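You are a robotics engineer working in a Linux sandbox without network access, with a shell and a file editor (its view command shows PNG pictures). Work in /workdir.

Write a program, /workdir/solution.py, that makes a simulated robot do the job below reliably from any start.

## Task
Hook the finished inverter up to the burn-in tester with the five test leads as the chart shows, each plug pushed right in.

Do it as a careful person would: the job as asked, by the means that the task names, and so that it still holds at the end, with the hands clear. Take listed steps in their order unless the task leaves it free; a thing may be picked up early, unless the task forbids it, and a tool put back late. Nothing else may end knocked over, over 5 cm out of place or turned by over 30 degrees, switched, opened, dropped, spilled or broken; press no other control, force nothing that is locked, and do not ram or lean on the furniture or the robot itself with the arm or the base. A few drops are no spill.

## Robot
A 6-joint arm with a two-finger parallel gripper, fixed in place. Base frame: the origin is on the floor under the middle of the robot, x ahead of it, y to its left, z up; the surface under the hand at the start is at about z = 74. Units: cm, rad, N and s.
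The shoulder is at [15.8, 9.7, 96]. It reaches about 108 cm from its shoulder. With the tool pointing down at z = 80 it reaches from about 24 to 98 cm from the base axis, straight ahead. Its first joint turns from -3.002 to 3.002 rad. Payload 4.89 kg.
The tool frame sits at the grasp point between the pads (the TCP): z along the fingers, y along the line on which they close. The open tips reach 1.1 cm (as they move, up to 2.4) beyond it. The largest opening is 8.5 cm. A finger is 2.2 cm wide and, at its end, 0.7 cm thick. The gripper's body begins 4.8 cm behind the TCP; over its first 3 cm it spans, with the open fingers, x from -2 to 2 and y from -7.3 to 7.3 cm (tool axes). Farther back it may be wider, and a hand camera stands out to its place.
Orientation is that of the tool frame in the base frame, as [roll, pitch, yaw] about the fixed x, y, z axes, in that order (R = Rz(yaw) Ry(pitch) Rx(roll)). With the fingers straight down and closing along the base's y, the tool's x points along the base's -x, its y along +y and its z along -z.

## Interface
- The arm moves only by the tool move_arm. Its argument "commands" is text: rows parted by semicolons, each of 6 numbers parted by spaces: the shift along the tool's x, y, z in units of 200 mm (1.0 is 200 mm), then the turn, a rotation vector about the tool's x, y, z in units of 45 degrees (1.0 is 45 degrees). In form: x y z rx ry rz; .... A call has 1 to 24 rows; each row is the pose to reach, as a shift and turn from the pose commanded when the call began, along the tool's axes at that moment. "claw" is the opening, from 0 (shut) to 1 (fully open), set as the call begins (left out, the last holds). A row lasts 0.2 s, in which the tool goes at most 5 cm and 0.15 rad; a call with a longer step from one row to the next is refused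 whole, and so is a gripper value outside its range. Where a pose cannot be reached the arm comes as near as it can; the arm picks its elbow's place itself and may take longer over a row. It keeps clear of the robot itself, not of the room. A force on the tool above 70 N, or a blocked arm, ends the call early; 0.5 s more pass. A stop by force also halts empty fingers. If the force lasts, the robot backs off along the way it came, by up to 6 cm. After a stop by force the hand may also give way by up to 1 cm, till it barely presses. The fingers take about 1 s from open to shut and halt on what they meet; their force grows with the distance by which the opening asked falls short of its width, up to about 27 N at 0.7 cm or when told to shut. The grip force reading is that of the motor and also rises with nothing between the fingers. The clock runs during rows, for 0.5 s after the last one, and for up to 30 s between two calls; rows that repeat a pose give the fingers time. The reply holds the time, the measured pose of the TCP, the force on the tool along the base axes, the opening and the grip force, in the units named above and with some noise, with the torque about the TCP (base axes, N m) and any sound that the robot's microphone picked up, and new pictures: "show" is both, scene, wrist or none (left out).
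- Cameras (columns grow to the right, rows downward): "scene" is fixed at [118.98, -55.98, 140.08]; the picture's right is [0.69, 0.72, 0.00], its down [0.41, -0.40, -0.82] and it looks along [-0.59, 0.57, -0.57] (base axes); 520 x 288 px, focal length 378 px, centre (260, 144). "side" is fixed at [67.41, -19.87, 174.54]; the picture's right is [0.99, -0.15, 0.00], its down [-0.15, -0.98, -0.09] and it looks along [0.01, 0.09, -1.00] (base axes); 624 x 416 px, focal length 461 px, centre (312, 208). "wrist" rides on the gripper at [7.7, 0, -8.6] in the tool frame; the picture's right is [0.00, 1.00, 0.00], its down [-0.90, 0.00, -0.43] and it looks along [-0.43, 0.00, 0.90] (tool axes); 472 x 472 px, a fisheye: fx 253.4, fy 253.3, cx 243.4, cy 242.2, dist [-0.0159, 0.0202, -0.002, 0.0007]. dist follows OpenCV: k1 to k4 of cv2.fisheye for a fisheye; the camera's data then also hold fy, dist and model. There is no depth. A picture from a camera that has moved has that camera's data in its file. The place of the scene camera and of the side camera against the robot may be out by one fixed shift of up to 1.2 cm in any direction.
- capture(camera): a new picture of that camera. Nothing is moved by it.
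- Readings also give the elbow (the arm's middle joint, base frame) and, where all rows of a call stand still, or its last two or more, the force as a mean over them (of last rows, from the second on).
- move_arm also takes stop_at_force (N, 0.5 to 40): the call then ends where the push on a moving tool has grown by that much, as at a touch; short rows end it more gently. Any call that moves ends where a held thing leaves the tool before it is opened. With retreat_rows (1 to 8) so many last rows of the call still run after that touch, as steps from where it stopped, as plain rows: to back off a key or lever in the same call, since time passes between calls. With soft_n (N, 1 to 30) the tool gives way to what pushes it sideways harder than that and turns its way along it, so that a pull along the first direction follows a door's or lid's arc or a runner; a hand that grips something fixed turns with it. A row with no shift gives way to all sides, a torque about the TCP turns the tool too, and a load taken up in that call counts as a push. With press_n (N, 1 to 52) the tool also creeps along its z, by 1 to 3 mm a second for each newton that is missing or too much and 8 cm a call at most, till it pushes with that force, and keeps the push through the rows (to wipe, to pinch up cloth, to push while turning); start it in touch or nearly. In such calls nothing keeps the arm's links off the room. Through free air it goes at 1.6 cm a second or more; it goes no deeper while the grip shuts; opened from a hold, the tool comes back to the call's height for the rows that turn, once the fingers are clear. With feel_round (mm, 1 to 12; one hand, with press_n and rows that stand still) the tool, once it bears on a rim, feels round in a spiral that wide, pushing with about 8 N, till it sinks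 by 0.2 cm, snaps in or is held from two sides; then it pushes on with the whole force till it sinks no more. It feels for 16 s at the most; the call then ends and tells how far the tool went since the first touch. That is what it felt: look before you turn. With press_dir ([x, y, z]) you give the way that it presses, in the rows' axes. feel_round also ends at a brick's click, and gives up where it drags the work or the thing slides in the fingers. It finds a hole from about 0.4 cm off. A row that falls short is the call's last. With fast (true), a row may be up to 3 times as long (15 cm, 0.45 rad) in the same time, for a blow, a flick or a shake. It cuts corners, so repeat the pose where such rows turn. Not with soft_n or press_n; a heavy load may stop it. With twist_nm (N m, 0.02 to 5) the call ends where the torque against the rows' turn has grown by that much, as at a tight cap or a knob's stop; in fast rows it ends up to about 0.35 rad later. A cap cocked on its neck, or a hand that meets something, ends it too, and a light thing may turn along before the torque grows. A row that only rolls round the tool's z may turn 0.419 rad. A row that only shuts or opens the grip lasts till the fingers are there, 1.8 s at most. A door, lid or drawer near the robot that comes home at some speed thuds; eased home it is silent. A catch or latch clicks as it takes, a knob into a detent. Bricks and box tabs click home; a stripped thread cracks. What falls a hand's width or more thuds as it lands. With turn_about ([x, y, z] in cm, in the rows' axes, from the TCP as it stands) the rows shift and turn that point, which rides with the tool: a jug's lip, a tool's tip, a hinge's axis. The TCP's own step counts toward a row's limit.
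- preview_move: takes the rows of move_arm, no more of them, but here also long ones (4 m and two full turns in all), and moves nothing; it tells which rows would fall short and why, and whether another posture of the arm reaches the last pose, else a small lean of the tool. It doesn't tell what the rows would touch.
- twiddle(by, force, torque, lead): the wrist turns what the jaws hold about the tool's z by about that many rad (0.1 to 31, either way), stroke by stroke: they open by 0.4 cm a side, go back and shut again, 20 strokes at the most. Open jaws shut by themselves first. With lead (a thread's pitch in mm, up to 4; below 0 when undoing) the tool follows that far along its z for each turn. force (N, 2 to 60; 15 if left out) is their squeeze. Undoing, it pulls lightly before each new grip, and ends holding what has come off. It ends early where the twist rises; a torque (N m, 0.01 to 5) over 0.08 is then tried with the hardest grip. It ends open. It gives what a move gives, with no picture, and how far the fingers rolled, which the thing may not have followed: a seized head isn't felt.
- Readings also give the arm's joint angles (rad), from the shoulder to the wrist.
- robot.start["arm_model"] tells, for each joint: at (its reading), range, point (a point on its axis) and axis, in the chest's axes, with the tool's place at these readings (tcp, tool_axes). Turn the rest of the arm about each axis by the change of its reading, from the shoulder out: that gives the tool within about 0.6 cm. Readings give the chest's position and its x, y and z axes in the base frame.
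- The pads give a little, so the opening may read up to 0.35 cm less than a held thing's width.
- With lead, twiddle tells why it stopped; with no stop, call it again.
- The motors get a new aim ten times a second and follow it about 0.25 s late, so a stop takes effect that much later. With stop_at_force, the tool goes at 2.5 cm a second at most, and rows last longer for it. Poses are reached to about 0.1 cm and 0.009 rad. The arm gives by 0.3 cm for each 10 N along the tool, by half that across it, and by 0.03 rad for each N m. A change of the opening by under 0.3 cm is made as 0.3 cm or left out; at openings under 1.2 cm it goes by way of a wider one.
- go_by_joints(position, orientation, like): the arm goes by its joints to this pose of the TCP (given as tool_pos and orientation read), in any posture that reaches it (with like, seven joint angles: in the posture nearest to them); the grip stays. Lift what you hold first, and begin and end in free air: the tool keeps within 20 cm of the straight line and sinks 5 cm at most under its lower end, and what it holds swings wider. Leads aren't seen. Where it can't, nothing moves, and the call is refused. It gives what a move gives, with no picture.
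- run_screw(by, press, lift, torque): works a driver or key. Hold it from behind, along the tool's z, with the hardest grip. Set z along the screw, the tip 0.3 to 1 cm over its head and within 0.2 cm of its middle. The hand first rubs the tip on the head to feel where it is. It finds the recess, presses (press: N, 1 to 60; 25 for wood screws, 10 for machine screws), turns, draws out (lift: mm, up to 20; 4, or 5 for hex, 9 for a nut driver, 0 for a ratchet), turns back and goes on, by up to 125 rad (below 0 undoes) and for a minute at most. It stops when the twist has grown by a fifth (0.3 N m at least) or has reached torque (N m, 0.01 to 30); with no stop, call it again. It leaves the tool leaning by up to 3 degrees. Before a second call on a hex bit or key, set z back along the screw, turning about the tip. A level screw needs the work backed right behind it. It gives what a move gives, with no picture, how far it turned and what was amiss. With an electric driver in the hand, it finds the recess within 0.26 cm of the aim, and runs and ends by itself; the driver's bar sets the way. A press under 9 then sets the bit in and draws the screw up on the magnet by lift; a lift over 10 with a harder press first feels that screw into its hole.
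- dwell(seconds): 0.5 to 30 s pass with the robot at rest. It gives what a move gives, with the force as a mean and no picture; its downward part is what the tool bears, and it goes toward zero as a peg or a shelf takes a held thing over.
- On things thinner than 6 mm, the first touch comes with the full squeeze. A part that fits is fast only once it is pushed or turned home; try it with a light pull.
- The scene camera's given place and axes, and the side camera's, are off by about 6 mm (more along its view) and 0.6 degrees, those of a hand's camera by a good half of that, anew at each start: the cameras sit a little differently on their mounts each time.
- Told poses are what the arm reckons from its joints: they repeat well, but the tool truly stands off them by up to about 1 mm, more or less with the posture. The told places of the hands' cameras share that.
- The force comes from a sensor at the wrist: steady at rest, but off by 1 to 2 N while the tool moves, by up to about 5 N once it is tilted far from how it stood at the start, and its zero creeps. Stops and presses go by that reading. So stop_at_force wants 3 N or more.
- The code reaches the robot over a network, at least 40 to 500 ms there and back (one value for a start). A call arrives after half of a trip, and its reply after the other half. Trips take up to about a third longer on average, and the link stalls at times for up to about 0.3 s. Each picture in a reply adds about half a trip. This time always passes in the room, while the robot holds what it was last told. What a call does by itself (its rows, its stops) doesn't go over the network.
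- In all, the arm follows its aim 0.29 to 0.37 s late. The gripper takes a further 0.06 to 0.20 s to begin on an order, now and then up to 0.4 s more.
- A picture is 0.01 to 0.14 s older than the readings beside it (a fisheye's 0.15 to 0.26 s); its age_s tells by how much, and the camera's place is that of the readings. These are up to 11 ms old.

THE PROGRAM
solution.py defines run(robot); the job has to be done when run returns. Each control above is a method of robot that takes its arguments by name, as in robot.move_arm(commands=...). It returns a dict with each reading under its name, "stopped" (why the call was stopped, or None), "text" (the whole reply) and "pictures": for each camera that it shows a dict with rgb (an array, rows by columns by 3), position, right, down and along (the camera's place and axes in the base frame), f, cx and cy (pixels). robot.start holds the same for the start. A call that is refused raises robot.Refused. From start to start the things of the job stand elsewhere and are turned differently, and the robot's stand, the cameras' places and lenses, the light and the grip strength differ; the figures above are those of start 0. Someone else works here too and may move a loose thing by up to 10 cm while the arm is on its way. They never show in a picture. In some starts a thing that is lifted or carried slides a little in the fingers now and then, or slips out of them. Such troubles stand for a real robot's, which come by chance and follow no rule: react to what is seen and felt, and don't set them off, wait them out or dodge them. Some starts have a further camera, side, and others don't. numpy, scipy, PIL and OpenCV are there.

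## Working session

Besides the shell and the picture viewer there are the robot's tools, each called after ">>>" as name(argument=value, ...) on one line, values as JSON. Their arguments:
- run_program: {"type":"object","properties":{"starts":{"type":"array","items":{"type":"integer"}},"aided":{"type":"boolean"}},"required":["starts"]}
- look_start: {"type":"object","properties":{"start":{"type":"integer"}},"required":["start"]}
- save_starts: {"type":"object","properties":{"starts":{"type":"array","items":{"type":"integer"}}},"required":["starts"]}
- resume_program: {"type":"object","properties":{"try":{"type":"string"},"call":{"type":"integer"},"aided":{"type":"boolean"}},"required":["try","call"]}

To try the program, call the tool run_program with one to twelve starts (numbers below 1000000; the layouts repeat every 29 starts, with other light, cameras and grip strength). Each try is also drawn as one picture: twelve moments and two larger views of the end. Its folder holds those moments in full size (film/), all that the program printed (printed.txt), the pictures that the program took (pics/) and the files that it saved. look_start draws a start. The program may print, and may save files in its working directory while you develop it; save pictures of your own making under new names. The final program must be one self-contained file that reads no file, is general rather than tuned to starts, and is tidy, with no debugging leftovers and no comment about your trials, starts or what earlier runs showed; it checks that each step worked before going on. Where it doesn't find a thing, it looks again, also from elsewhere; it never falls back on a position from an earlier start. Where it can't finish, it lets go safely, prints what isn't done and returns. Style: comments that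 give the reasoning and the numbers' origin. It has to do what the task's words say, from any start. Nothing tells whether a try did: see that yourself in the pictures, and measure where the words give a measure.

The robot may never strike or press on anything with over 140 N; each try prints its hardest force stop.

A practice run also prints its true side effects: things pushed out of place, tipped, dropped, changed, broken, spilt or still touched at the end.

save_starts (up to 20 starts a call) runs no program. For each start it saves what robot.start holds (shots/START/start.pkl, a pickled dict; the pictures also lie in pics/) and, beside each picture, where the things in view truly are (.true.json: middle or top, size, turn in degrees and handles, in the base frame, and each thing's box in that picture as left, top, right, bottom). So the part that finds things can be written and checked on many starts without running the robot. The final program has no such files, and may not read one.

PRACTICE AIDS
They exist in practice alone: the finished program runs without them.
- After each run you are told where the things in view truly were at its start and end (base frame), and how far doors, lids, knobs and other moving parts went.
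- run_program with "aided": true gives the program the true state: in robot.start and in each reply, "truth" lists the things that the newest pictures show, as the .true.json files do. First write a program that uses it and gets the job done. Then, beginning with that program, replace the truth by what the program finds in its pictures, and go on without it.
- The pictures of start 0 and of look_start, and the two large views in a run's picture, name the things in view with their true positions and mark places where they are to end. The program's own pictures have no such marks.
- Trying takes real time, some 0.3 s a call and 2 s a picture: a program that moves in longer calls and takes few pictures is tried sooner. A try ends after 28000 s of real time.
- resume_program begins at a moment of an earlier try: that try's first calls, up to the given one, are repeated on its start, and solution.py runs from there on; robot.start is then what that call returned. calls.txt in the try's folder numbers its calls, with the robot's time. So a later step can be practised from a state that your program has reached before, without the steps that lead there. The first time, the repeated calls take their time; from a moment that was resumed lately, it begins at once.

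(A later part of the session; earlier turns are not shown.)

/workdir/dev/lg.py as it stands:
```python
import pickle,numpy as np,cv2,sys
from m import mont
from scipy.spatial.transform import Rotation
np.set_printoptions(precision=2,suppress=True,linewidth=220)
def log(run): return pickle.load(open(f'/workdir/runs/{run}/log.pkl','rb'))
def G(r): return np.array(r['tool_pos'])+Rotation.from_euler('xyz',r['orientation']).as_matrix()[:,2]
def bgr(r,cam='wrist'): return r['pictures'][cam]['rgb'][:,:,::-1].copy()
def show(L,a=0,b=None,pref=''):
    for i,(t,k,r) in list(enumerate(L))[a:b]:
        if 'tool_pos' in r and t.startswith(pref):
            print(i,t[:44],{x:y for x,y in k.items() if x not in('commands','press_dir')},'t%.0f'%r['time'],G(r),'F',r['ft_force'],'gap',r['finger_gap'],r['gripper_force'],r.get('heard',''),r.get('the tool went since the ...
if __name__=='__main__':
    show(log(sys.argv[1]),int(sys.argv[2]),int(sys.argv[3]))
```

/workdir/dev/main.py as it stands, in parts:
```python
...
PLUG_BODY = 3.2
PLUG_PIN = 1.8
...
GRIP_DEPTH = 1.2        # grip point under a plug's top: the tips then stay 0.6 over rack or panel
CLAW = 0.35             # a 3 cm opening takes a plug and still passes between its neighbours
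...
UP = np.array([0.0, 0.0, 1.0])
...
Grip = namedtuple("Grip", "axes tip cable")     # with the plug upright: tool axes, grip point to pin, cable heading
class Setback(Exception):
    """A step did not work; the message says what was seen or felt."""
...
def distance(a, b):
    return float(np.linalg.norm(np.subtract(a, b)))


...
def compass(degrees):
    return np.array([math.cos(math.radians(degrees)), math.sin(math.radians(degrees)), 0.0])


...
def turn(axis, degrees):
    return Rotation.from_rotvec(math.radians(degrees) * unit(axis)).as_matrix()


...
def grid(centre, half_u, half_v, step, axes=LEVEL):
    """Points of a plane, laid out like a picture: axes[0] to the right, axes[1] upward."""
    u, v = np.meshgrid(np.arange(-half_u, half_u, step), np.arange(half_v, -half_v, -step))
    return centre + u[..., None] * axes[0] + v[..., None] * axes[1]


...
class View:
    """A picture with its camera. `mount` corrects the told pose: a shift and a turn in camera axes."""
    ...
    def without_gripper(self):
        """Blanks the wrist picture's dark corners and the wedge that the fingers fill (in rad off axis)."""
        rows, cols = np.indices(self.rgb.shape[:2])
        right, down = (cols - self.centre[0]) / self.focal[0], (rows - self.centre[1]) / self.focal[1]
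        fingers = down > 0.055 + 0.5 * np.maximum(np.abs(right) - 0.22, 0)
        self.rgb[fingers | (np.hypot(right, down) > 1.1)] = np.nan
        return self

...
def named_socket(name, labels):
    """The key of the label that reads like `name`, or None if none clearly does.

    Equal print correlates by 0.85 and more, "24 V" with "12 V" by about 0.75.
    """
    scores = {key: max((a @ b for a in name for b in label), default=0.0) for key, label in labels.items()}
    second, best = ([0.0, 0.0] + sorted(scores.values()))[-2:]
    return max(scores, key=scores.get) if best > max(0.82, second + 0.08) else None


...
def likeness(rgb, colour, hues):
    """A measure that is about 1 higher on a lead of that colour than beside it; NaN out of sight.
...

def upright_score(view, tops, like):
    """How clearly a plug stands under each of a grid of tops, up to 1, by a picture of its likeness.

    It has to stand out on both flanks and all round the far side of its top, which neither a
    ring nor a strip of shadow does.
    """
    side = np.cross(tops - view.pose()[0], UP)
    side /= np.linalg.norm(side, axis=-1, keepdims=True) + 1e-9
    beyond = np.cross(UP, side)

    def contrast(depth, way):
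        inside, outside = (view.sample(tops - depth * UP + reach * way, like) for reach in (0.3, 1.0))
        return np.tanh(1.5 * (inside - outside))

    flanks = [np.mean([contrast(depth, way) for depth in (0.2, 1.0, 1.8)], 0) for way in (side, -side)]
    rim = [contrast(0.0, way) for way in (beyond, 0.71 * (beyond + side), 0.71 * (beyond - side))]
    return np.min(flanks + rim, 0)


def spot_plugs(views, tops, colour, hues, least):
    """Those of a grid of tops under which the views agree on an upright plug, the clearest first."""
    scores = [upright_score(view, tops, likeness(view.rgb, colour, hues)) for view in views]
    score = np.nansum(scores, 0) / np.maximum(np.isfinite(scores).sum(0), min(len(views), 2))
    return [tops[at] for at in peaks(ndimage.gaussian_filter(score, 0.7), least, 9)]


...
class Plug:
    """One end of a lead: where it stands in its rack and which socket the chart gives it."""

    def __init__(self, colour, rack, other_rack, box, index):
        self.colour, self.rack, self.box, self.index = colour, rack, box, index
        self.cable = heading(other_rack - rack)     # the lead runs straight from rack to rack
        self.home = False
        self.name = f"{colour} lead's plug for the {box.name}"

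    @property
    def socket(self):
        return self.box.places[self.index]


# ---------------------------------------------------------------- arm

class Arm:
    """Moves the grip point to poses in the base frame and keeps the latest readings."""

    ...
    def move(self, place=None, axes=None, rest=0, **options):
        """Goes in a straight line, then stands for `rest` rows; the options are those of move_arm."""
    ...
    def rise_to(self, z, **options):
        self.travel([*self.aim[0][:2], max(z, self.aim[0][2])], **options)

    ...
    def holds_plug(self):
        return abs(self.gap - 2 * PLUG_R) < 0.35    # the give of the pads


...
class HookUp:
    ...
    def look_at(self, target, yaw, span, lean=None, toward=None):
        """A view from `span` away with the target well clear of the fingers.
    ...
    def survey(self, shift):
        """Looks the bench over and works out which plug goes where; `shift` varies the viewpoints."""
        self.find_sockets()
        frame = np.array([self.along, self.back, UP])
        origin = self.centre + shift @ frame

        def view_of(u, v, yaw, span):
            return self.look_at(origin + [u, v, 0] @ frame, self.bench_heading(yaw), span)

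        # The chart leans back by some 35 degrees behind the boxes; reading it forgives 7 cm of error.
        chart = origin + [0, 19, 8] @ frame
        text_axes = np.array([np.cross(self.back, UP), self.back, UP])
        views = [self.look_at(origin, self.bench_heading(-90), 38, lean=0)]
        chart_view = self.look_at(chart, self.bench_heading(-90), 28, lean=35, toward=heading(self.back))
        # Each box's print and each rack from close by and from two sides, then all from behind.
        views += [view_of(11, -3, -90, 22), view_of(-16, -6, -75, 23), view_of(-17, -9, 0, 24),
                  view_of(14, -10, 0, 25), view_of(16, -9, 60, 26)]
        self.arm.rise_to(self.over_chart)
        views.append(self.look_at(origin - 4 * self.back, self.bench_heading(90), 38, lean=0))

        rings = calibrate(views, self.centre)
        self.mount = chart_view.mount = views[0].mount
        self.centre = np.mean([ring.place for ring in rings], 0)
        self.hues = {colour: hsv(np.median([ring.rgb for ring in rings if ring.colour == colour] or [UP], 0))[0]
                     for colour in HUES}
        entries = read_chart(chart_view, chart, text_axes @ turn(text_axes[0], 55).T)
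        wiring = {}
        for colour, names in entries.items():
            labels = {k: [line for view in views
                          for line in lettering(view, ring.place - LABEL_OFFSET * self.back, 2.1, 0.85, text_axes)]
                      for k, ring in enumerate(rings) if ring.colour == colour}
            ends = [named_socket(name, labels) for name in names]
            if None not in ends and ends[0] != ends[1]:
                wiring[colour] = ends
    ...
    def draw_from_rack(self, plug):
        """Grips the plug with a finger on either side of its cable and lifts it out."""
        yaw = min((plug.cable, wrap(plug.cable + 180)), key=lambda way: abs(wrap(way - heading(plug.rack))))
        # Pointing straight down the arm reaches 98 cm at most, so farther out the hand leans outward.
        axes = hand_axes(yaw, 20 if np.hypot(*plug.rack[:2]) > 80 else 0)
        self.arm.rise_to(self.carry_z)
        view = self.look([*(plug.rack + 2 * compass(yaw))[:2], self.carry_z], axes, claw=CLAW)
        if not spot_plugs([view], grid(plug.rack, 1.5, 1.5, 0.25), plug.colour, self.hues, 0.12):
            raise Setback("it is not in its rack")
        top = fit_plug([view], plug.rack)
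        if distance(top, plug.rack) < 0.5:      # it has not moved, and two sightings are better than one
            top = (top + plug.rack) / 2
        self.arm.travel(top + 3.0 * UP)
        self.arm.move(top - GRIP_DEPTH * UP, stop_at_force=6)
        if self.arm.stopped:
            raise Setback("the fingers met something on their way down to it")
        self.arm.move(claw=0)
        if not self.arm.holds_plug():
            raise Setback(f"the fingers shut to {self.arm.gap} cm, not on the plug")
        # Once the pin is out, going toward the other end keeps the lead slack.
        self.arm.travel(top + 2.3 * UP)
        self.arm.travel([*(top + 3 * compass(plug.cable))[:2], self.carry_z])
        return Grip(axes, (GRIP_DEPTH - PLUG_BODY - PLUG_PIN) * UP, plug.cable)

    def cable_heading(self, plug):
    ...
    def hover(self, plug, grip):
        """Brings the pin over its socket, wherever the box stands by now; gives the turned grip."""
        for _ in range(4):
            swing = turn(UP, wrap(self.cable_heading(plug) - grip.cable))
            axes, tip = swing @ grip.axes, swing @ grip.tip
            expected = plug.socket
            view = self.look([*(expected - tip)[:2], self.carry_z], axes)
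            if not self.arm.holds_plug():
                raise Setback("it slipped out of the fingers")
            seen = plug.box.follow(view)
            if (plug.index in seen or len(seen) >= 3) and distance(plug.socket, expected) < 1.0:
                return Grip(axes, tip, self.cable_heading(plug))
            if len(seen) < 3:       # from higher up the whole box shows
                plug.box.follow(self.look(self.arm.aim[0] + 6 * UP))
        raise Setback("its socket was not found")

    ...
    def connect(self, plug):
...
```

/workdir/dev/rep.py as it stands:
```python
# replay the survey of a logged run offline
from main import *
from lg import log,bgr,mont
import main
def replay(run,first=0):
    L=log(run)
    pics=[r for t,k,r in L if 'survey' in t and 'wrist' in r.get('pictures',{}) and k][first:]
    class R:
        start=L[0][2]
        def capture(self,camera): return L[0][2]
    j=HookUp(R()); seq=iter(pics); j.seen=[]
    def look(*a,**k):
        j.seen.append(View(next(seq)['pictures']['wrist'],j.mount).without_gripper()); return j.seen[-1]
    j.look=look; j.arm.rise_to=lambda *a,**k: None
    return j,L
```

```bash
cd /workdir/dev; python3 - <<'E'
s=open('main.py').read()
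def rep(a,b):
    global s
    assert s.count(a)==1,(s.count(a),a)
    s=s.replace(a,b)
rep('''    Equal print correlates by 0.85 and more, "24 V" with "12 V" by about 0.75.
    """''','''    "24 V" correlates with itself by over 0.9 and with "12 V" by up to 0.8, so the bar is high
    where a colour has more sockets than its lead needs.
    """''')
rep("if best > max(0.82, second + 0.08) else None","if best > max(0.86 if len(labels) > 2 else 0.6, second + 0.08) else None")
rep("# The chart leans back by some 35 degrees","# The chart leans back by some 30 degrees")
rep("turn(text_axes[0], 55)","turn(text_axes[0], 60)")
rep("def upright_score(view, tops, like):","def upright_score(view, tops, like, strict):")
rep('''    It has to stand out on both flanks and all round the far side of its top, which neither a
    ring nor a strip of shadow does.''','''    It has to stand out on both flanks and beyond its top; if `strict`, all round the far side
    of the top, which no strip of shadow does but its own cable may spoil in a single view.''')
rep("return np.min(flanks + rim, 0)","return np.min(flanks + (rim if strict else [np.max(rim, 0)]), 0)")
rep("likeness(view.rgb, colour, hues)) for view in views]","likeness(view.rgb, colour, hues), len(views) > 1) for view in views]")
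rep("plug.colour, self.hues, 0.12):","plug.colour, self.hues, 0.25):")
rep('''        if self.arm.stopped:
            raise Setback("the fingers met something on their way down to it")
        self.arm.move(claw=0)
''','''        if self.arm.stopped:    # a finger on the cable's sleeve still leaves enough of the plug to grip
            if self.arm.place[2] > top[2]:
                raise Setback("the fingers met something on their way down to it")
            self.arm.travel(self.arm.place + 0.2 * UP)
        self.arm.move(claw=0)
''')
rep('''        # Once the pin is out, going toward the other end keeps the lead slack.
        self.arm.travel(top + 2.3 * UP)
        self.arm.travel([*(top + 3 * compass(plug.cable))[:2], self.carry_z])
        return Grip(axes, (GRIP_DEPTH - PLUG_BODY - PLUG_PIN) * UP, plug.cable)
''','''        grip = Grip(axes, (top[2] - self.arm.place[2] - PLUG_BODY - PLUG_PIN) * UP, plug.cable)
        # Once the pin is out it rises toward the other end, which keeps the lead slack, and away
        # from the bench's edge, as far as 9 cm short of the sockets.
        self.arm.travel(self.arm.aim[0] + (PLUG_PIN + 0.6) * UP)
        ahead = top + 5 * compass(plug.cable) + max((self.centre - top) @ self.back - 9, 0) * self.back
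        self.arm.travel(np.r_[ahead[:2], self.clear_z] - grip.tip)
        return grip
''')
rep('''    @property
    def carry_z(self):
        """Height of the grip point at which a held pin clears the plugs that are in by over 1 cm."""
        return self.panel_z + PLUG_BODY + 1.3 + PLUG_PIN + PLUG_BODY - GRIP_DEPTH
''','''    @property
    def clear_z(self):
        """Height at which a pin passes over the plugs that are in."""
        return self.panel_z + PLUG_BODY + 1.3

    @property
    def carry_z(self):
        return self.clear_z + PLUG_PIN + PLUG_BODY - GRIP_DEPTH
''')
rep("view = self.look([*(expected - tip)[:2], self.carry_z], axes)","view = self.look(np.r_[expected[:2], self.clear_z] - tip, axes)")
open('main.py','w').write(s)
E
python3 - <<'E'
from rep import *
np.set_printoptions(precision=2,suppress=True,linewidth=220)
orig=main.named_socket
for s in range(100,110):
    lo=[]
    def spy(name,labels):
        sc=sorted(max((a @ b for a in name for b in label), default=0.0) for label in labels.values())[::-1]
        lo.append((len(labels),sc[0],sc[1])); return orig(name,labels)
    main.named_socket=spy
    j,L=replay(f'007_start{s}'); j.survey(np.zeros(3)); lo=np.array(lo)
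    out=[]
    for t,k,r in L:
        if 'look<draw_from' in t:
            c,e=t.split()[:2]; p=j.leads[c]['IT'.index(e)]
            v=View(r['pictures']['wrist'],j.mount).without_gripper()
            out.append(float(np.nan_to_num(ndimage.gaussian_filter(upright_score(v,grid(p.rack,1.5,1.5,.25),likeness(v.rgb,c,j.hues),False),0.7)).max()))
    print(s,len(j.leads),'decoy colours: best>=%.2f second<=%.2f; others>=%.2f'%(lo[lo[:,0]>2,1].min(),lo[:,2].max(),lo[:,1].min()),np.array(out))
E
cat > drops.py <<'E'

def run(robot):
    import pickle
    seed = int(abs(robot.start['pictures']['scene']['position'][0]) * 1000)
    rng = np.random.default_rng(seed)
    job = HookUp(robot); arm = job.arm; data = []
    try:
        job.survey(np.zeros(3))
        for a, b in sorted(job.leads.values(), key=lambda ends: -ends[0].rack @ job.back):
            order = (a, b) if distance(a.socket, b.rack) < distance(b.socket, a.rack) else (b, a)
            k = rng.integers(2)
            if k: job.connect(order[0])
            plug = order[k]; phase = rng.uniform(0.05, 2.2)
            travel = arm.travel; count = [0]
            def dropping(place=None, axes=None, **kw):
                if arm.holds_plug():
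                    count[0] += 1
                    if count[0] - 2 == int(min(phase, 1.99)):
                        f = min(phase - (count[0] - 2), 1); p0, R0 = arm.aim
                        R = R0 if axes is None else R0 @ Rotation.from_rotvec(f * Rotation.from_matrix(R0.T @ axes).as_rotvec()).as_matrix()
                        travel(p0 + f * (np.array(place) - p0), R); at = arm.place.copy()
                        arm.move(claw=0.22, rest=3)
                        raise Setback(str(at.round(1)))
                travel(place, axes, **kw)
            arm.travel = dropping
            try:
                job.hover(plug, job.draw_from_rack(plug))
            except Setback as e: at = str(e)
            arm.travel = travel
            arm.rise_to(job.over_chart, claw=CLAW)
            reps = []
            for u, yaw in ((-10, -90), (10, -60)):
                job.look_at(job.centre - 5 * job.back + u * job.along, yaw, 32); reps.append(arm.reply)
            other = order[1 - k]; fixed = other.socket if k else other.rack
            T = sorted([t for t in arm.reply['truth'] if t['name'] == plug.colour + ' plug'], key=lambda t: -distance(t['centre'], fixed))
            t = T[0] if T and distance(T[0]['centre'][:2], fixed[:2]) > 1 else None
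            if t and t['centre'][2] > 73:
                for yaw in (-60, 30):
                    job.look_at(np.array(t['centre']), yaw, 21); reps.append(arm.reply)
            print(plug.colour, plug.box.name[0], k, 'at', at, '->', t and (np.round(t['centre'] - job.centre + [71, 5.2, 79.2], 1), t['tilt']))
            data.append(dict(colour=plug.colour, side=plug.box.name, fixed=fixed, truth=t, reps=reps, mount=job.mount, hues=job.hues, centre=job.centre, sockets=[(b.places, b.colours) for b in job.boxes]))
    finally:
        pickle.dump(data, open('drops.pkl', 'wb'))
E
cat main.py drops.py > ../solution.py
```

```text
100 5 decoy colours: best>=0.90 second<=0.75; others>=0.77 [0.65 0.57 0.71 0.67 0.59 0.68 0.89 0.88 0.72 0.73]
101 5 decoy colours: best>=0.97 second<=0.80; others>=0.91 [0.7  0.72 0.71 0.69 0.82 0.7  0.74 0.77 0.95 0.87 0.77 0.   0.   0.56 0.51 0.48]
102 5 decoy colours: best>=0.97 second<=0.81; others>=0.92 [0.75 0.68 0.8  0.77 0.69 0.74 0.9  0.86 0.78 0.71]
103 5 decoy colours: best>=0.96 second<=0.79; others>=0.87 [0.72 0.66 0.8  0.74 0.66 0.71 0.95 0.87 0.74 0.71]
104 5 decoy colours: best>=0.98 second<=0.81; others>=0.94 [0.72 0.66 0.8  0.69 0.73 0.72 0.94 0.87 0.82 0.75]
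105 5 decoy colours: best>=0.97 second<=0.80; others>=0.91 [0.69 0.69 0.71 0.73 0.66 0.78 0.95 0.87 0.78 0.72 0.79]
106 5 decoy colours: best>=0.98 second<=0.81; others>=0.92 [0.73 0.65 0.81 0.74 0.75 0.74 0.92 0.89 0.78 0.8 ]
107 5 decoy colours: best>=0.93 second<=0.78; others>=0.77 [0.67 0.67 0.68 0.58 0.7  0.67 0.65 0.75 0.91 0.9  0.73 0.72]
108 5 decoy colours: best>=0.95 second<=0.79; others>=0.77 [0.64 0.57 0.69 0.67 0.88 0.92 0.76 0.75]
109 5 decoy colours: best>=0.95 second<=0.79; others>=0.78 [0.7  0.58 0.78 0.71 0.67 0.69 0.95 0.9  0.78 0.77]
```

```bash
cd /workdir; ls; ls dev; cat dev/main.py
```

```text
dev
pics
runs
shots
solution.py
start0
view
aided005.py
arm.py
build.py
calib.py
cam.py
chart.py
drops.py
fake.py
lg.py
lib0.py
lib1.py
logs.py
m.py
main.py
mont.py
mounts.pkl
p0.py
plugs.py
rep.py
sight.py
spy.py
survey_run.py
t1.py
t10.py
t11.py
t2.py
t3.py
t4.py
t5.py
t6.py
t7.py
t8.py
t9.py
"""Hooks the inverter up to the burn-in tester with the five test leads, as the chart shows.

The wrist camera surveys the bench and calibrates itself on the coloured socket rings. The names on
the chart are matched with the names printed at the sockets. Each plug is then drawn from its rack,
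felt into its socket and pressed until it is heard to snap. Lengths are in cm, angles in degrees.
"""
import itertools
import math
from collections import namedtuple

import cv2
import numpy as np
from scipy import ndimage
from scipy.optimize import least_squares
from scipy.spatial.transform import Rotation

# Sizes of the equipment, measured in calibrated pictures.
BENCH_Z = 74.0          # from the task; a first guess only, the survey triangulates the height
BOX_HEIGHT = 5.2        # inverter and tester
RING_R = 1.15           # coloured ring round a socket; the chart's dots are as large
LABEL_OFFSET = 2.1      # a socket's name is printed this far in front of it
PLUG_R = 0.65
PLUG_BODY = 3.2
PLUG_PIN = 1.8
RACKED_TOP = 5.4        # top of a plug in its rack, over the bench
CHART_HEIGHT = 27.0

# The hand.
GRIP_AHEAD = 1.0        # the grip point, the middle of the shut pads, lies this far beyond the TCP
FINGERTIP = 1.4         # and the shut tips this far beyond the grip point (2.4 beyond the TCP)
GRIP_DEPTH = 1.2        # grip point under a plug's top: the tips then stay 0.6 over rack or panel
CLAW = 0.35             # a 3 cm opening takes a plug and still passes between its neighbours
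ROW_SHIFT, ROW_TURN = 4.5, 0.14     # cm and rad a row, a little under move_arm's limits

HUES = {"red": 0.0, "brown": 22.0, "green": 130.0, "blue": 222.0}
HUE_WINDOWS = {"red": 8.0, "brown": 5.0, "green": 20.0, "blue": 20.0}   # the racks' wood is 11 from brown
COLOURS = [*HUES, "black"]
UP = np.array([0.0, 0.0, 1.0])
LEVEL = np.eye(3)

Ring = namedtuple("Ring", "place colour rim rgb")
Grip = namedtuple("Grip", "axes tip cable")     # with the plug upright: tool axes, grip point to pin, cable heading


class Setback(Exception):
    """A step did not work; the message says what was seen or felt."""


# ---------------------------------------------------------------- geometry

def unit(vector):
    return np.asarray(vector, float) / np.linalg.norm(vector)


def distance(a, b):
    return float(np.linalg.norm(np.subtract(a, b)))


def heading(vector):
    return math.degrees(math.atan2(vector[1], vector[0]))


def compass(degrees):
    return np.array([math.cos(math.radians(degrees)), math.sin(math.radians(degrees)), 0.0])


def wrap(degrees):
    return (degrees + 180) % 360 - 180


def turn(axis, degrees):
    return Rotation.from_rotvec(math.radians(degrees) * unit(axis)).as_matrix()


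def spokes(count):
    return np.array([compass(360 * k / count) for k in range(count)])


def grid(centre, half_u, half_v, step, axes=LEVEL):
    """Points of a plane, laid out like a picture: axes[0] to the right, axes[1] upward."""
    u, v = np.meshgrid(np.arange(-half_u, half_u, step), np.arange(half_v, -half_v, -step))
    return centre + u[..., None] * axes[0] + v[..., None] * axes[1]


def peaks(score, least, size):
    rows, cols = np.nonzero((score >= least) & (score == ndimage.maximum_filter(score, size)))
    return sorted(zip(rows, cols), key=lambda at: -score[at])


def ramp(value, low, high):
    return np.clip((value - low) / (high - low), 0, 1)


def hand_axes(yaw, lean=0.0, toward=None):
    """Tool axes with the fingers down and the camera behind them, looking toward the heading `yaw`.

    The fingers lean by `lean` toward the heading `toward`, by default `yaw`.
    """
    hinge = np.cross(compass(yaw if toward is None else toward), UP)
    return turn(hinge, lean) @ turn(UP, yaw) @ np.diag([-1.0, 1.0, -1.0])


# ---------------------------------------------------------------- pictures

class View:
    """A picture with its camera. `mount` corrects the told pose: a shift and a turn in camera axes."""

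    def __init__(self, picture, mount):
        self.rgb = picture["rgb"].astype(np.float32)
        self.told_place = np.array(picture["position"], float)
        self.told_axes = Rotation.from_matrix([picture["right"], picture["down"], picture["along"]]).as_matrix()
        self.focal = np.array([picture["f"], picture.get("fy", picture["f"])])
        self.centre = np.array([picture["cx"], picture["cy"]])
        self.dist = picture.get("dist")
        self.mount = mount

    def without_gripper(self):
        """Blanks the wrist picture's dark corners and the wedge that the fingers fill (in rad off axis)."""
        rows, cols = np.indices(self.rgb.shape[:2])
        right, down = (cols - self.centre[0]) / self.focal[0], (rows - self.centre[1]) / self.focal[1]
        fingers = down > 0.055 + 0.5 * np.maximum(np.abs(right) - 0.22, 0)
        self.rgb[fingers | (np.hypot(right, down) > 1.1)] = np.nan
        return self

    def pose(self, mount=None):
        mount = self.mount if mount is None else mount
        return (self.told_place + mount[:3] @ self.told_axes,
                Rotation.from_rotvec(mount[3:]).as_matrix() @ self.told_axes)

    def project(self, points, mount=None):
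        place, axes = self.pose(mount)
        local = (points - place) @ axes.T
        off_axis = np.maximum(np.hypot(local[..., 0], local[..., 1]), 1e-9)
        if self.dist is None:
            radius = off_axis / np.maximum(local[..., 2], 1e-3)
        else:
            angle = np.minimum(np.arctan2(off_axis, local[..., 2]), 1.6)
            radius = angle * np.polyval([*self.dist[::-1], 1.0], angle ** 2)
        return local[..., :2] * (radius / off_axis)[..., None] * self.focal + self.centre

    def sample(self, points, image=None):
        """The colours (or `image`'s values) at a two-dimensional array of points; NaN out of sight."""
        pixels = self.project(points).astype(np.float32)
        return cv2.remap(self.rgb if image is None else image, pixels[..., 0], pixels[..., 1], cv2.INTER_LINEAR,
                         borderValue=(np.nan,) * 3)

    def shows(self, place, radius):
        return bool(np.isfinite(self.sample(place + radius * spokes(8)[None])).all())


def hsv(rgb):
    """Hue in degrees, saturation from 0 to 1 and value from 0 to 255."""
    flat = np.nan_to_num(rgb).astype(np.float32).reshape(1, -1, 3)
    return np.moveaxis(cv2.cvtColor(flat, cv2.COLOR_RGB2HSV).reshape(np.shape(rgb)), -1, 0)


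def name_colour(rgb):
    hue, saturation, _ = hsv(rgb)
    return "black" if saturation < 0.3 else min(HUES, key=lambda name: abs(wrap(hue - HUES[name])))


# ---------------------------------------------------------------- sockets

def fit_rim(view, centre, axes):
    """Fits a circle to the dark-to-light edge round `centre`; gives its middle and the share of rim on it."""
    ways = spokes(48)
    radii = RING_R + np.arange(-0.5, 0.51, 0.025)
    terms = np.c_[ways[:, :2], np.ones(len(ways))]      # shift in the plane, change of radius
    for _ in range(2):
        profiles = view.sample(centre + (ways @ axes)[:, None] * radii[:, None]).sum(-1)
        edge = np.nan_to_num(ndimage.gaussian_filter1d(profiles, 2.0, axis=1, order=1))[:, 4:-4]
        weight = np.clip(edge.max(1) / max(np.percentile(edge.max(1), 70), 1e-6), 0, 1)
        found = radii[4:-4][edge.argmax(1)] - RING_R
        fit = np.zeros(3)
        for tolerance in (0.3, 0.2, 0.12, 0.08, 0.05, 0.05):    # a cable across the rim drops out by steps
            trusted = terms.T * weight / (1 + ((found - terms @ fit) / tolerance) ** 2) ** 2
            fit = np.linalg.solve(trusted @ terms + np.diag([0.1, 0.1, 2.0]), trusted @ found)
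        centre = centre + fit[:2] @ axes[:2]
    return centre, float(np.mean((np.abs(found - terms @ fit) < 0.09) & (weight > 0.3)))


def find_rings(view, centre, half, least, axes=LEVEL):
    """Coloured discs on a light ground in a plane, with at least the share `least` of their rim in sight."""
    step = 0.15
    points = grid(centre, half, half, step, axes)
    light = np.log(view.sample(points).min(-1) + 8)

    def light_at(offset):
        warp = np.float32([[1, 0, -offset[0] / step], [0, 1, offset[1] / step]])
        return cv2.warpAffine(light, warp, light.shape[::-1], borderValue=np.nan)

    # Each spoke casts one vote at most, so that a few strong edges cannot pass for a disc.
    votes = [np.clip((light_at(way * (RING_R + 0.3)) - light_at(way * (RING_R - 0.3))) / 0.3, -1, 1)
             for way in spokes(16)]
    rings = []
    for at in peaks(cv2.GaussianBlur(np.nan_to_num(votes).mean(0), (0, 0), 1.0), least, 15):
        place, rim = fit_rim(view, points[at], axes)
        band = view.sample(place + 0.75 * (spokes(24) @ axes)[None])[0]
        if rim >= least and np.isfinite(band).any():
            rgb = np.nanmedian(band, 0)
            rings.append(Ring(place, name_colour(rgb), rim, rgb))
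    return rings


def follow_rings(views, centre):
    """For each ring that at least three views agree on, its sightings by the view's index.

    The chart's dots lie in another plane, so they land somewhere else in each view and drop out.
    """
    tracks = []
    for index, view in enumerate(views):
        for ring in find_rings(view, centre, 36, 0.85):
            near = [track for track in tracks if index not in track
                    and any(distance(ring.place, other.place) < 1.5 for other in track.values())]
            if near:
                near[0][index] = ring
            else:
                tracks.append({index: ring})
    return [track for track in tracks if len(track) >= 3]


def adjust(views, tracks):
    """Fits the rings' places and the camera's mount to all sightings; also gives the misfit in pixels."""
    seen = [[k for k, track in enumerate(tracks) if index in track] for index in range(len(views))]
    pixels = [view.project(np.reshape([tracks[k][index].place for k in seen[index]], (-1, 3)))
              for index, view in enumerate(views)]
    first = np.array([next(iter(track.values())).place for track in tracks])

    def places(guess):
        return np.c_[guess[7:].reshape(-1, 2), np.full(len(tracks), guess[6])]

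    def misses(guess):
        return np.concatenate([(view.project(places(guess)[ks], guess[:6]) - at).ravel()
                               for view, ks, at in zip(views, seen, pixels)])

    # Rims are good to 0.2 px; by the task's figures the mount is some 0.35 cm and 0.007 rad off.
    best = least_squares(lambda guess: np.r_[misses(guess) / 0.2, guess[:3] / 0.35, guess[3:6] / 0.007],
                         np.r_[views[0].mount, first[0, 2], first[:, :2].ravel()], loss="soft_l1", x_scale="jac").x
    return places(best), best[:6], np.percentile(np.abs(misses(best)), 90)


def calibrate(views, centre):
    """Finds the sockets and corrects the views' mount, whose told value is too rough for a 0.4 cm hole.

    The hand is turned differently in each view, so the rings agree only for the true mount.
    """
    for _ in range(2):      # the second round sees the rings through the corrected camera
        tracks = follow_rings(views, centre)
        if len(tracks) < 2 * len(COLOURS):
            raise Setback(f"only {len(tracks)} sockets were seen")
        places, mount, misfit = adjust(views, tracks)
        centre = places.mean(0)
        for view in views:
            view.mount = mount
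    # The first and last view show everything, so a box that was moved meanwhile is missing from one.
    if misfit > 1.0 or any(sum(index not in track for track in tracks) > 2 for index in (0, len(views) - 1)):
        raise Setback("the pictures of the sockets do not agree")
    colours = [np.median([ring.rgb for ring in track.values()], 0) for track in tracks]
    return [Ring(place, name_colour(rgb), 1.0, rgb) for place, rgb in zip(places, colours)]


class Box:
    """The inverter or the tester as a rigid pattern of rings, which someone may shift."""

    def __init__(self, name, rings):
        self.name = name
        self.places = np.array([ring.place for ring in rings])
        self.colours = [ring.colour for ring in rings]

    def laid_on(self, pairs):
        """The pattern, shifted and turned onto pairs of (its socket's index, ring seen)."""
        weights = np.array([ring.rim for _, ring in pairs]) ** 4
        old, new = self.places[[k for k, _ in pairs]], np.array([ring.place for _, ring in pairs])
        old_middle, new_middle = weights @ old / weights.sum(), weights @ new / weights.sum()
        a, b = old - old_middle, new - new_middle
        angle = heading([weights @ np.sum(a * b, 1), weights @ np.cross(a, b)[:, 2]]) if len(pairs) > 1 else 0.0
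        return (self.places - old_middle) @ turn(UP, angle).T + new_middle

    def follow(self, view):
        """Updates the box's place from a picture; gives the indices of the sockets that were seen."""
        rings = find_rings(view, self.places.mean(0), 24, 0.5)
        pairs = [(k, ring) for k, colour in enumerate(self.colours) for ring in rings if ring.colour == colour]

        def agreeing(places):
            return [(k, ring) for k, ring in pairs if distance(places[k], ring.place) < 0.5]

        best = agreeing(self.places)
        for (j, a), (k, b) in itertools.combinations(pairs, 2):
            if j != k and abs(distance(a.place, b.place) - distance(*self.places[[j, k]])) < 0.4:
                others = agreeing(self.laid_on([(j, a), (k, b)]))
                if len(others) > max(len(best), 2):     # any two rings fit somewhere; a move takes three
                    best = others
        if best:
            self.places = self.laid_on(best)
        return [k for k, _ in best]


# ---------------------------------------------------------------- chart

def lettering(view, centre, half_u, half_v, axes):
    """The line of print in a patch, cut to its outline and scaled to one size for comparing.

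    Blur makes a minus sign faint, so there is one version for each of two ink thresholds.
    """
    grey = view.sample(grid(centre, half_u, half_v, half_v / 30, axes)).mean(-1)
    if not np.isfinite(grey).all():
        return []
    ink = 1 - grey / (ndimage.grey_closing(grey, 30) + 1)       # closing over half the height leaves bare paper
    versions = []
    for share in (0.3, 0.45):
        blots, _ = ndimage.label(ink > max(share * np.percentile(ink, 99), 0.05))
        cut = np.r_[0, blots[0], blots[-1], blots[:, 0], blots[:, -1]]      # bits of rings or of other lines
        rows, cols = np.nonzero(~np.isin(blots, cut))
        if len(rows) > 40:
            line = ink[rows.min():rows.max() + 1, cols.min():cols.max() + 1]
            line = cv2.GaussianBlur(cv2.resize(line, (64, 20), interpolation=cv2.INTER_AREA), (0, 0), 1.5)
< truncated lines 358-511 >
...ing should stop."""
        self.move(place, axes, **options)
        if self.stopped:
            raise Setback(f"the arm was stopped on its way: {self.stopped}")

    def rise_to(self, z, **options):
        self.travel([*self.aim[0][:2], max(z, self.aim[0][2])], **options)

    def press_down(self, newtons, rows, **options):
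        self.move(rest=rows, press_n=newtons, press_dir=[float(part) for part in self.aim[1].T @ -UP], **options)

    def holds_plug(self):
        return abs(self.gap - 2 * PLUG_R) < 0.35    # the give of the pads


# ---------------------------------------------------------------- the job

class HookUp:
    def __init__(self, robot):
        self.robot = robot
        self.arm = Arm(robot)
        self.mount = np.zeros(6)
        self.centre = np.array([65.0, 0.0, BENCH_Z + BOX_HEIGHT])   # middle of the arm's reach, till sockets are seen
        self.along = self.back = None       # along the row of sockets, away from the robot; toward the chart
        self.hues = {}
        self.boxes = []
        self.leads = {}                     # colour: (plug for the inverter, plug for the tester)

    @property
    def panel_z(self):
        return self.centre[2]

    @property
    def over_chart(self):
        return self.panel_z - BOX_HEIGHT + CHART_HEIGHT + 5

    def look(self, place=None, axes=None, **options):
        """A wrist view from that pose; the extra row lets the arm settle, as the picture lags."""
        self.arm.travel(place, axes, rest=1, show="wrist", **options)
        return View(self.arm.reply["pictures"]["wrist"], self.mount).without_gripper()

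    def look_at(self, target, yaw, span, lean=None, toward=None):
        """A view from `span` away with the target well clear of the fingers.

        Unless told otherwise the hand leans away from the robot for far targets and toward it
        for near ones, which keeps all of them in reach.
        """
        if lean is None:
            lean, toward = np.clip(np.hypot(*target[:2]) - 65, -15, 25), heading(target)
        axes = hand_axes(yaw, lean, toward)
        return self.look(target - span * axes[:, 2] - axes @ self.arm.camera, axes)

    def bench_heading(self, degrees):
        """A heading counted from the row of sockets: 90 is toward the chart."""
        return heading(compass(degrees)[:2] @ [self.along, self.back])

    # ------------------------------------------------------------ survey

    def find_sockets(self):
        """Finds the middle of the sockets, the way their row runs and which side is the front."""
        aims = []
        for camera in ("scene", "side"):
            if camera in self.robot.start["pictures"]:
                picture = self.robot.capture(camera=camera)["pictures"][camera]
                rings = find_rings(View(picture, np.zeros(6)), self.centre, 50, 0.7)
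                if len(rings) >= 5:
                    aims.append(np.mean([ring.place for ring in rings], 0))
                    break
        aims += [np.r_[65 * compass(way)[:2], self.panel_z] for way in (0, 30, -30)]
        self.arm.rise_to(self.over_chart, claw=CLAW)
        for aim in aims:
            for _ in range(2):      # a glimpse of some sockets tells where to look next
                view = self.look_at(aim, -90, 38, lean=0)
                places = np.array([ring.place for ring in find_rings(view, aim, 45, 0.85)])
                if len(places) >= 2 * len(COLOURS):
                    return self.take_bearings(view, places)
                if len(places) < 3:
                    break
                aim = places.mean(0)
        raise Setback("the sockets were not found")

    def take_bearings(self, view, places):
        def in_line(pair):
            return np.sum(np.abs(np.cross(places - pair[0], unit(pair[1] - pair[0]))[:, 2]) < 0.6), distance(*pair)

        def print_on(side):
            return np.nanmedian([view.sample(grid(place + LABEL_OFFSET * side, 0.6, 0.6, 0.1)).mean(-1).std()
                                 for place in places])

        a, b = max(itertools.combinations(places, 2), key=in_line)
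        self.centre = places.mean(0)
        self.along = unit(b - a) * math.copysign(1, (b - a) @ self.centre)
        self.back = min((way * np.cross(UP, self.along) for way in (1, -1)), key=print_on)

    def survey(self, shift):
        """Looks the bench over and works out which plug goes where; `shift` varies the viewpoints."""
        self.find_sockets()
        frame = np.array([self.along, self.back, UP])
        origin = self.centre + shift @ frame

        def view_of(u, v, yaw, span):
            return self.look_at(origin + [u, v, 0] @ frame, self.bench_heading(yaw), span)

        # The chart leans back by some 30 degrees behind the boxes; reading it forgives 7 cm of error.
        chart = origin + [0, 19, 8] @ frame
        text_axes = np.array([np.cross(self.back, UP), self.back, UP])
        views = [self.look_at(origin, self.bench_heading(-90), 38, lean=0)]
        chart_view = self.look_at(chart, self.bench_heading(-90), 28, lean=35, toward=heading(self.back))
        # Each box's print and each rack from close by and from two sides, then all from behind.
        views += [view_of(11, -3, -90, 22), view_of(-16, -6, -75, 23), view_of(-17, -9, 0, 24),
                  view_of(14, -10, 0, 25), view_of(16, -9, 60, 26)]
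        self.arm.rise_to(self.over_chart)
        views.append(self.look_at(origin - 4 * self.back, self.bench_heading(90), 38, lean=0))

        rings = calibrate(views, self.centre)
        self.mount = chart_view.mount = views[0].mount
        self.centre = np.mean([ring.place for ring in rings], 0)
        self.hues = {colour: hsv(np.median([ring.rgb for ring in rings if ring.colour == colour] or [UP], 0))[0]
                     for colour in HUES}
        entries = read_chart(chart_view, chart, text_axes @ turn(text_axes[0], 60).T)
        wiring = {}
        for colour, names in entries.items():
            labels = {k: [line for view in views
                          for line in lettering(view, ring.place - LABEL_OFFSET * self.back, 2.1, 0.85, text_axes)]
                      for k, ring in enumerate(rings) if ring.colour == colour}
            ends = [named_socket(name, labels) for name in names]
            if None not in ends and ends[0] != ends[1]:
                wiring[colour] = ends
        if not wiring:
            raise Setback("the chart could not be read")
        self.pair_up(rings, wiring, self.find_racked_plugs(views, frame))

    def find_racked_plugs(self, views, frame):
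        """For each colour the tops of its two plugs, one on either side in front of the boxes."""
        racked, taken = {}, []
        for colour in COLOURS:      # black comes last, as the shaded side of any plug is dark too
            ends = []
            for side in (-1, 1):
                tops = grid(self.centre + [18 * side, -17, RACKED_TOP - BOX_HEIGHT] @ frame, 16, 12, 0.25, frame)
                spots = spot_plugs(views, tops, colour, self.hues, 0.5 if colour == "black" else 0.2)
                ends += [fit_plug(views, top) for top in spots if all(distance(top, other) > 1.5 for other in taken)][:1]
            taken += ends
            if len(ends) == 2:
                racked[colour] = ends
        return racked

    def pair_up(self, rings, wiring, racked):
        """Sorts the sockets into the two boxes and gives each plug the socket on its own side."""
        def box_of(ring):
            return min((distance(ring.place, rings[ends[side]].place), side)
                       for ends in wiring.values() for side in (0, 1))[1]

        members = [[k for k, ring in enumerate(rings) if box_of(ring) == side] for side in (0, 1)]
        self.boxes = [Box(name, [rings[k] for k in ks]) for name, ks in zip(("inverter", "tester"), members)]
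        self.leads = {}
        for colour in wiring.keys() & racked.keys():
            tops = sorted(racked[colour], key=lambda top: distance(top, self.boxes[0].places.mean(0)))
            self.leads[colour] = [Plug(colour, tops[side], tops[1 - side], self.boxes[side],
                                       members[side].index(wiring[colour][side])) for side in (0, 1)]

    # ------------------------------------------------------------ one plug

    @property
    def clear_z(self):
        """Height at which a pin passes over the plugs that are in."""
        return self.panel_z + PLUG_BODY + 1.3

    @property
    def carry_z(self):
        return self.clear_z + PLUG_PIN + PLUG_BODY - GRIP_DEPTH

    def draw_from_rack(self, plug):
        """Grips the plug with a finger on either side of its cable and lifts it out."""
        yaw = min((plug.cable, wrap(plug.cable + 180)), key=lambda way: abs(wrap(way - heading(plug.rack))))
        # Pointing straight down the arm reaches 98 cm at most, so farther out the hand leans outward.
        axes = hand_axes(yaw, 20 if np.hypot(*plug.rack[:2]) > 80 else 0)
        self.arm.rise_to(self.carry_z)
        view = self.look([*(plug.rack + 2 * compass(yaw))[:2], self.carry_z], axes, claw=CLAW)
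        if not spot_plugs([view], grid(plug.rack, 1.5, 1.5, 0.25), plug.colour, self.hues, 0.25):
            raise Setback("it is not in its rack")
        top = fit_plug([view], plug.rack)
        if distance(top, plug.rack) < 0.5:      # it has not moved, and two sightings are better than one
            top = (top + plug.rack) / 2
        self.arm.travel(top + 3.0 * UP)
        self.arm.move(top - GRIP_DEPTH * UP, stop_at_force=6)
        if self.arm.stopped:    # a finger on the cable's sleeve still leaves enough of the plug to grip
            if self.arm.place[2] > top[2]:
                raise Setback("the fingers met something on their way down to it")
            self.arm.travel(self.arm.place + 0.2 * UP)
        self.arm.move(claw=0)
        if not self.arm.holds_plug():
            raise Setback(f"the fingers shut to {self.arm.gap} cm, not on the plug")
        grip = Grip(axes, (top[2] - self.arm.place[2] - PLUG_BODY - PLUG_PIN) * UP, plug.cable)
        # Once the pin is out it rises toward the other end, which keeps the lead slack, and away
        # from the bench's edge, as far as 9 cm short of the sockets.
        self.arm.travel(self.arm.aim[0] + (PLUG_PIN + 0.6) * UP)
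        ahead = top + 5 * compass(plug.cable) + max((self.centre - top) @ self.back - 9, 0) * self.back
        self.arm.travel(np.r_[ahead[:2], self.clear_z] - grip.tip)
        return grip

    def cable_heading(self, plug):
        """The way the cable should leave the socket: to the front, where it covers no other socket.

        It slants toward the lead's other end, and by more where it must pass a socket in front.
        """
        partner = next(end for end in self.leads[plug.colour] if end is not plug)
        ahead = (plug.socket - plug.box.places) @ self.back
        slant = 55 if ahead.max() > 4 else 22
        return self.bench_heading(-90 + math.copysign(slant, (partner.socket - plug.socket) @ self.along))

    def hover(self, plug, grip):
        """Brings the pin over its socket, wherever the box stands by now; gives the turned grip."""
        for _ in range(4):
            swing = turn(UP, wrap(self.cable_heading(plug) - grip.cable))
            axes, tip = swing @ grip.axes, swing @ grip.tip
            expected = plug.socket
            view = self.look(np.r_[expected[:2], self.clear_z] - tip, axes)
            if not self.arm.holds_plug():
                raise Setback("it slipped out of the fingers")
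            seen = plug.box.follow(view)
            if (plug.index in seen or len(seen) >= 3) and distance(plug.socket, expected) < 1.0:
                return Grip(axes, tip, self.cable_heading(plug))
            if len(seen) < 3:       # from higher up the whole box shows
                plug.box.follow(self.look(self.arm.aim[0] + 6 * UP))
        raise Setback("its socket was not found")

    def push_in(self, plug, grip):
        """Feels the pin into the socket and presses until the plug snaps home."""
        for spiral in (4, 8, 12):
            grip = self.hover(plug, grip)
            mouth = plug.socket - grip.tip      # the grip point when the pin is level with the panel
            snaps = self.arm.snaps
            self.arm.travel(mouth + 0.9 * UP)
            self.arm.move(mouth - 0.8 * UP, stop_at_force=4)
            self.arm.press_down(30, 9, feel_round=spiral)
            if mouth[2] - self.arm.place[2] > 0.8:
                if self.arm.snaps == snaps:
                    self.arm.press_down(40, 9)
                self.arm.move(claw=CLAW)
                self.arm.rise_to(self.carry_z)
                plug.home = self.arm.snaps > snaps
                return
            self.arm.rise_to(self.carry_z)
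        raise Setback("the pin did not find the hole")

    def press_on_top(self, plug):
        """Pushes a plug that stands proud right in with the shut fingertips, where it cannot slide."""
        axes = self.arm.aim[1]
        top = plug.socket + PLUG_BODY * UP - FINGERTIP * axes[:, 2]
        snaps = self.arm.snaps
        self.arm.travel([*top[:2], self.carry_z], claw=0, rest=4)
        self.arm.move(top - 0.5 * UP, stop_at_force=4)
        self.arm.press_down(48, 12)
        plug.home = self.arm.snaps > snaps
        self.arm.rise_to(self.carry_z)

    def connect(self, plug):
        for _ in range(3):
            try:
                self.push_in(plug, self.draw_from_rack(plug))
                if not plug.home:
                    self.press_on_top(plug)
                return
            except Setback as setback:
                print(f"The {plug.name}: {setback}.")
                self.arm.move(claw=CLAW)

    # ------------------------------------------------------------ all of it

    def work(self):
        for shift in ([0, 0, 0], [2, -2, 2], [-2, 1, -2], [0, -3, 0]):
            try:
                self.survey(np.array(shift))
            except Setback as setback:
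                print(f"Survey: {setback}.")
            if len(self.leads) == len(COLOURS):
                break
        # The lead nearest the boxes goes first, so that none is drawn across a racked one.
        for a, b in sorted(self.leads.values(), key=lambda ends: -ends[0].rack @ self.back):
            # While one end goes in, the other is still racked: take the order with more slack.
            for plug in (a, b) if distance(a.socket, b.rack) < distance(b.socket, a.rack) else (b, a):
                self.connect(plug)

    def report(self):
        undone = [f"{colour} lead" for colour in COLOURS if colour not in self.leads]
        undone += [plug.name for ends in self.leads.values() for plug in ends if not plug.home]
        print("Not done: " + ", ".join(undone) + "." if undone else "All five leads are plugged in.")


def run(robot):
    job = HookUp(robot)
    job.work()
    job.look_at(job.centre - 4 * job.back, -60, 30, lean=0)
    job.report()
```

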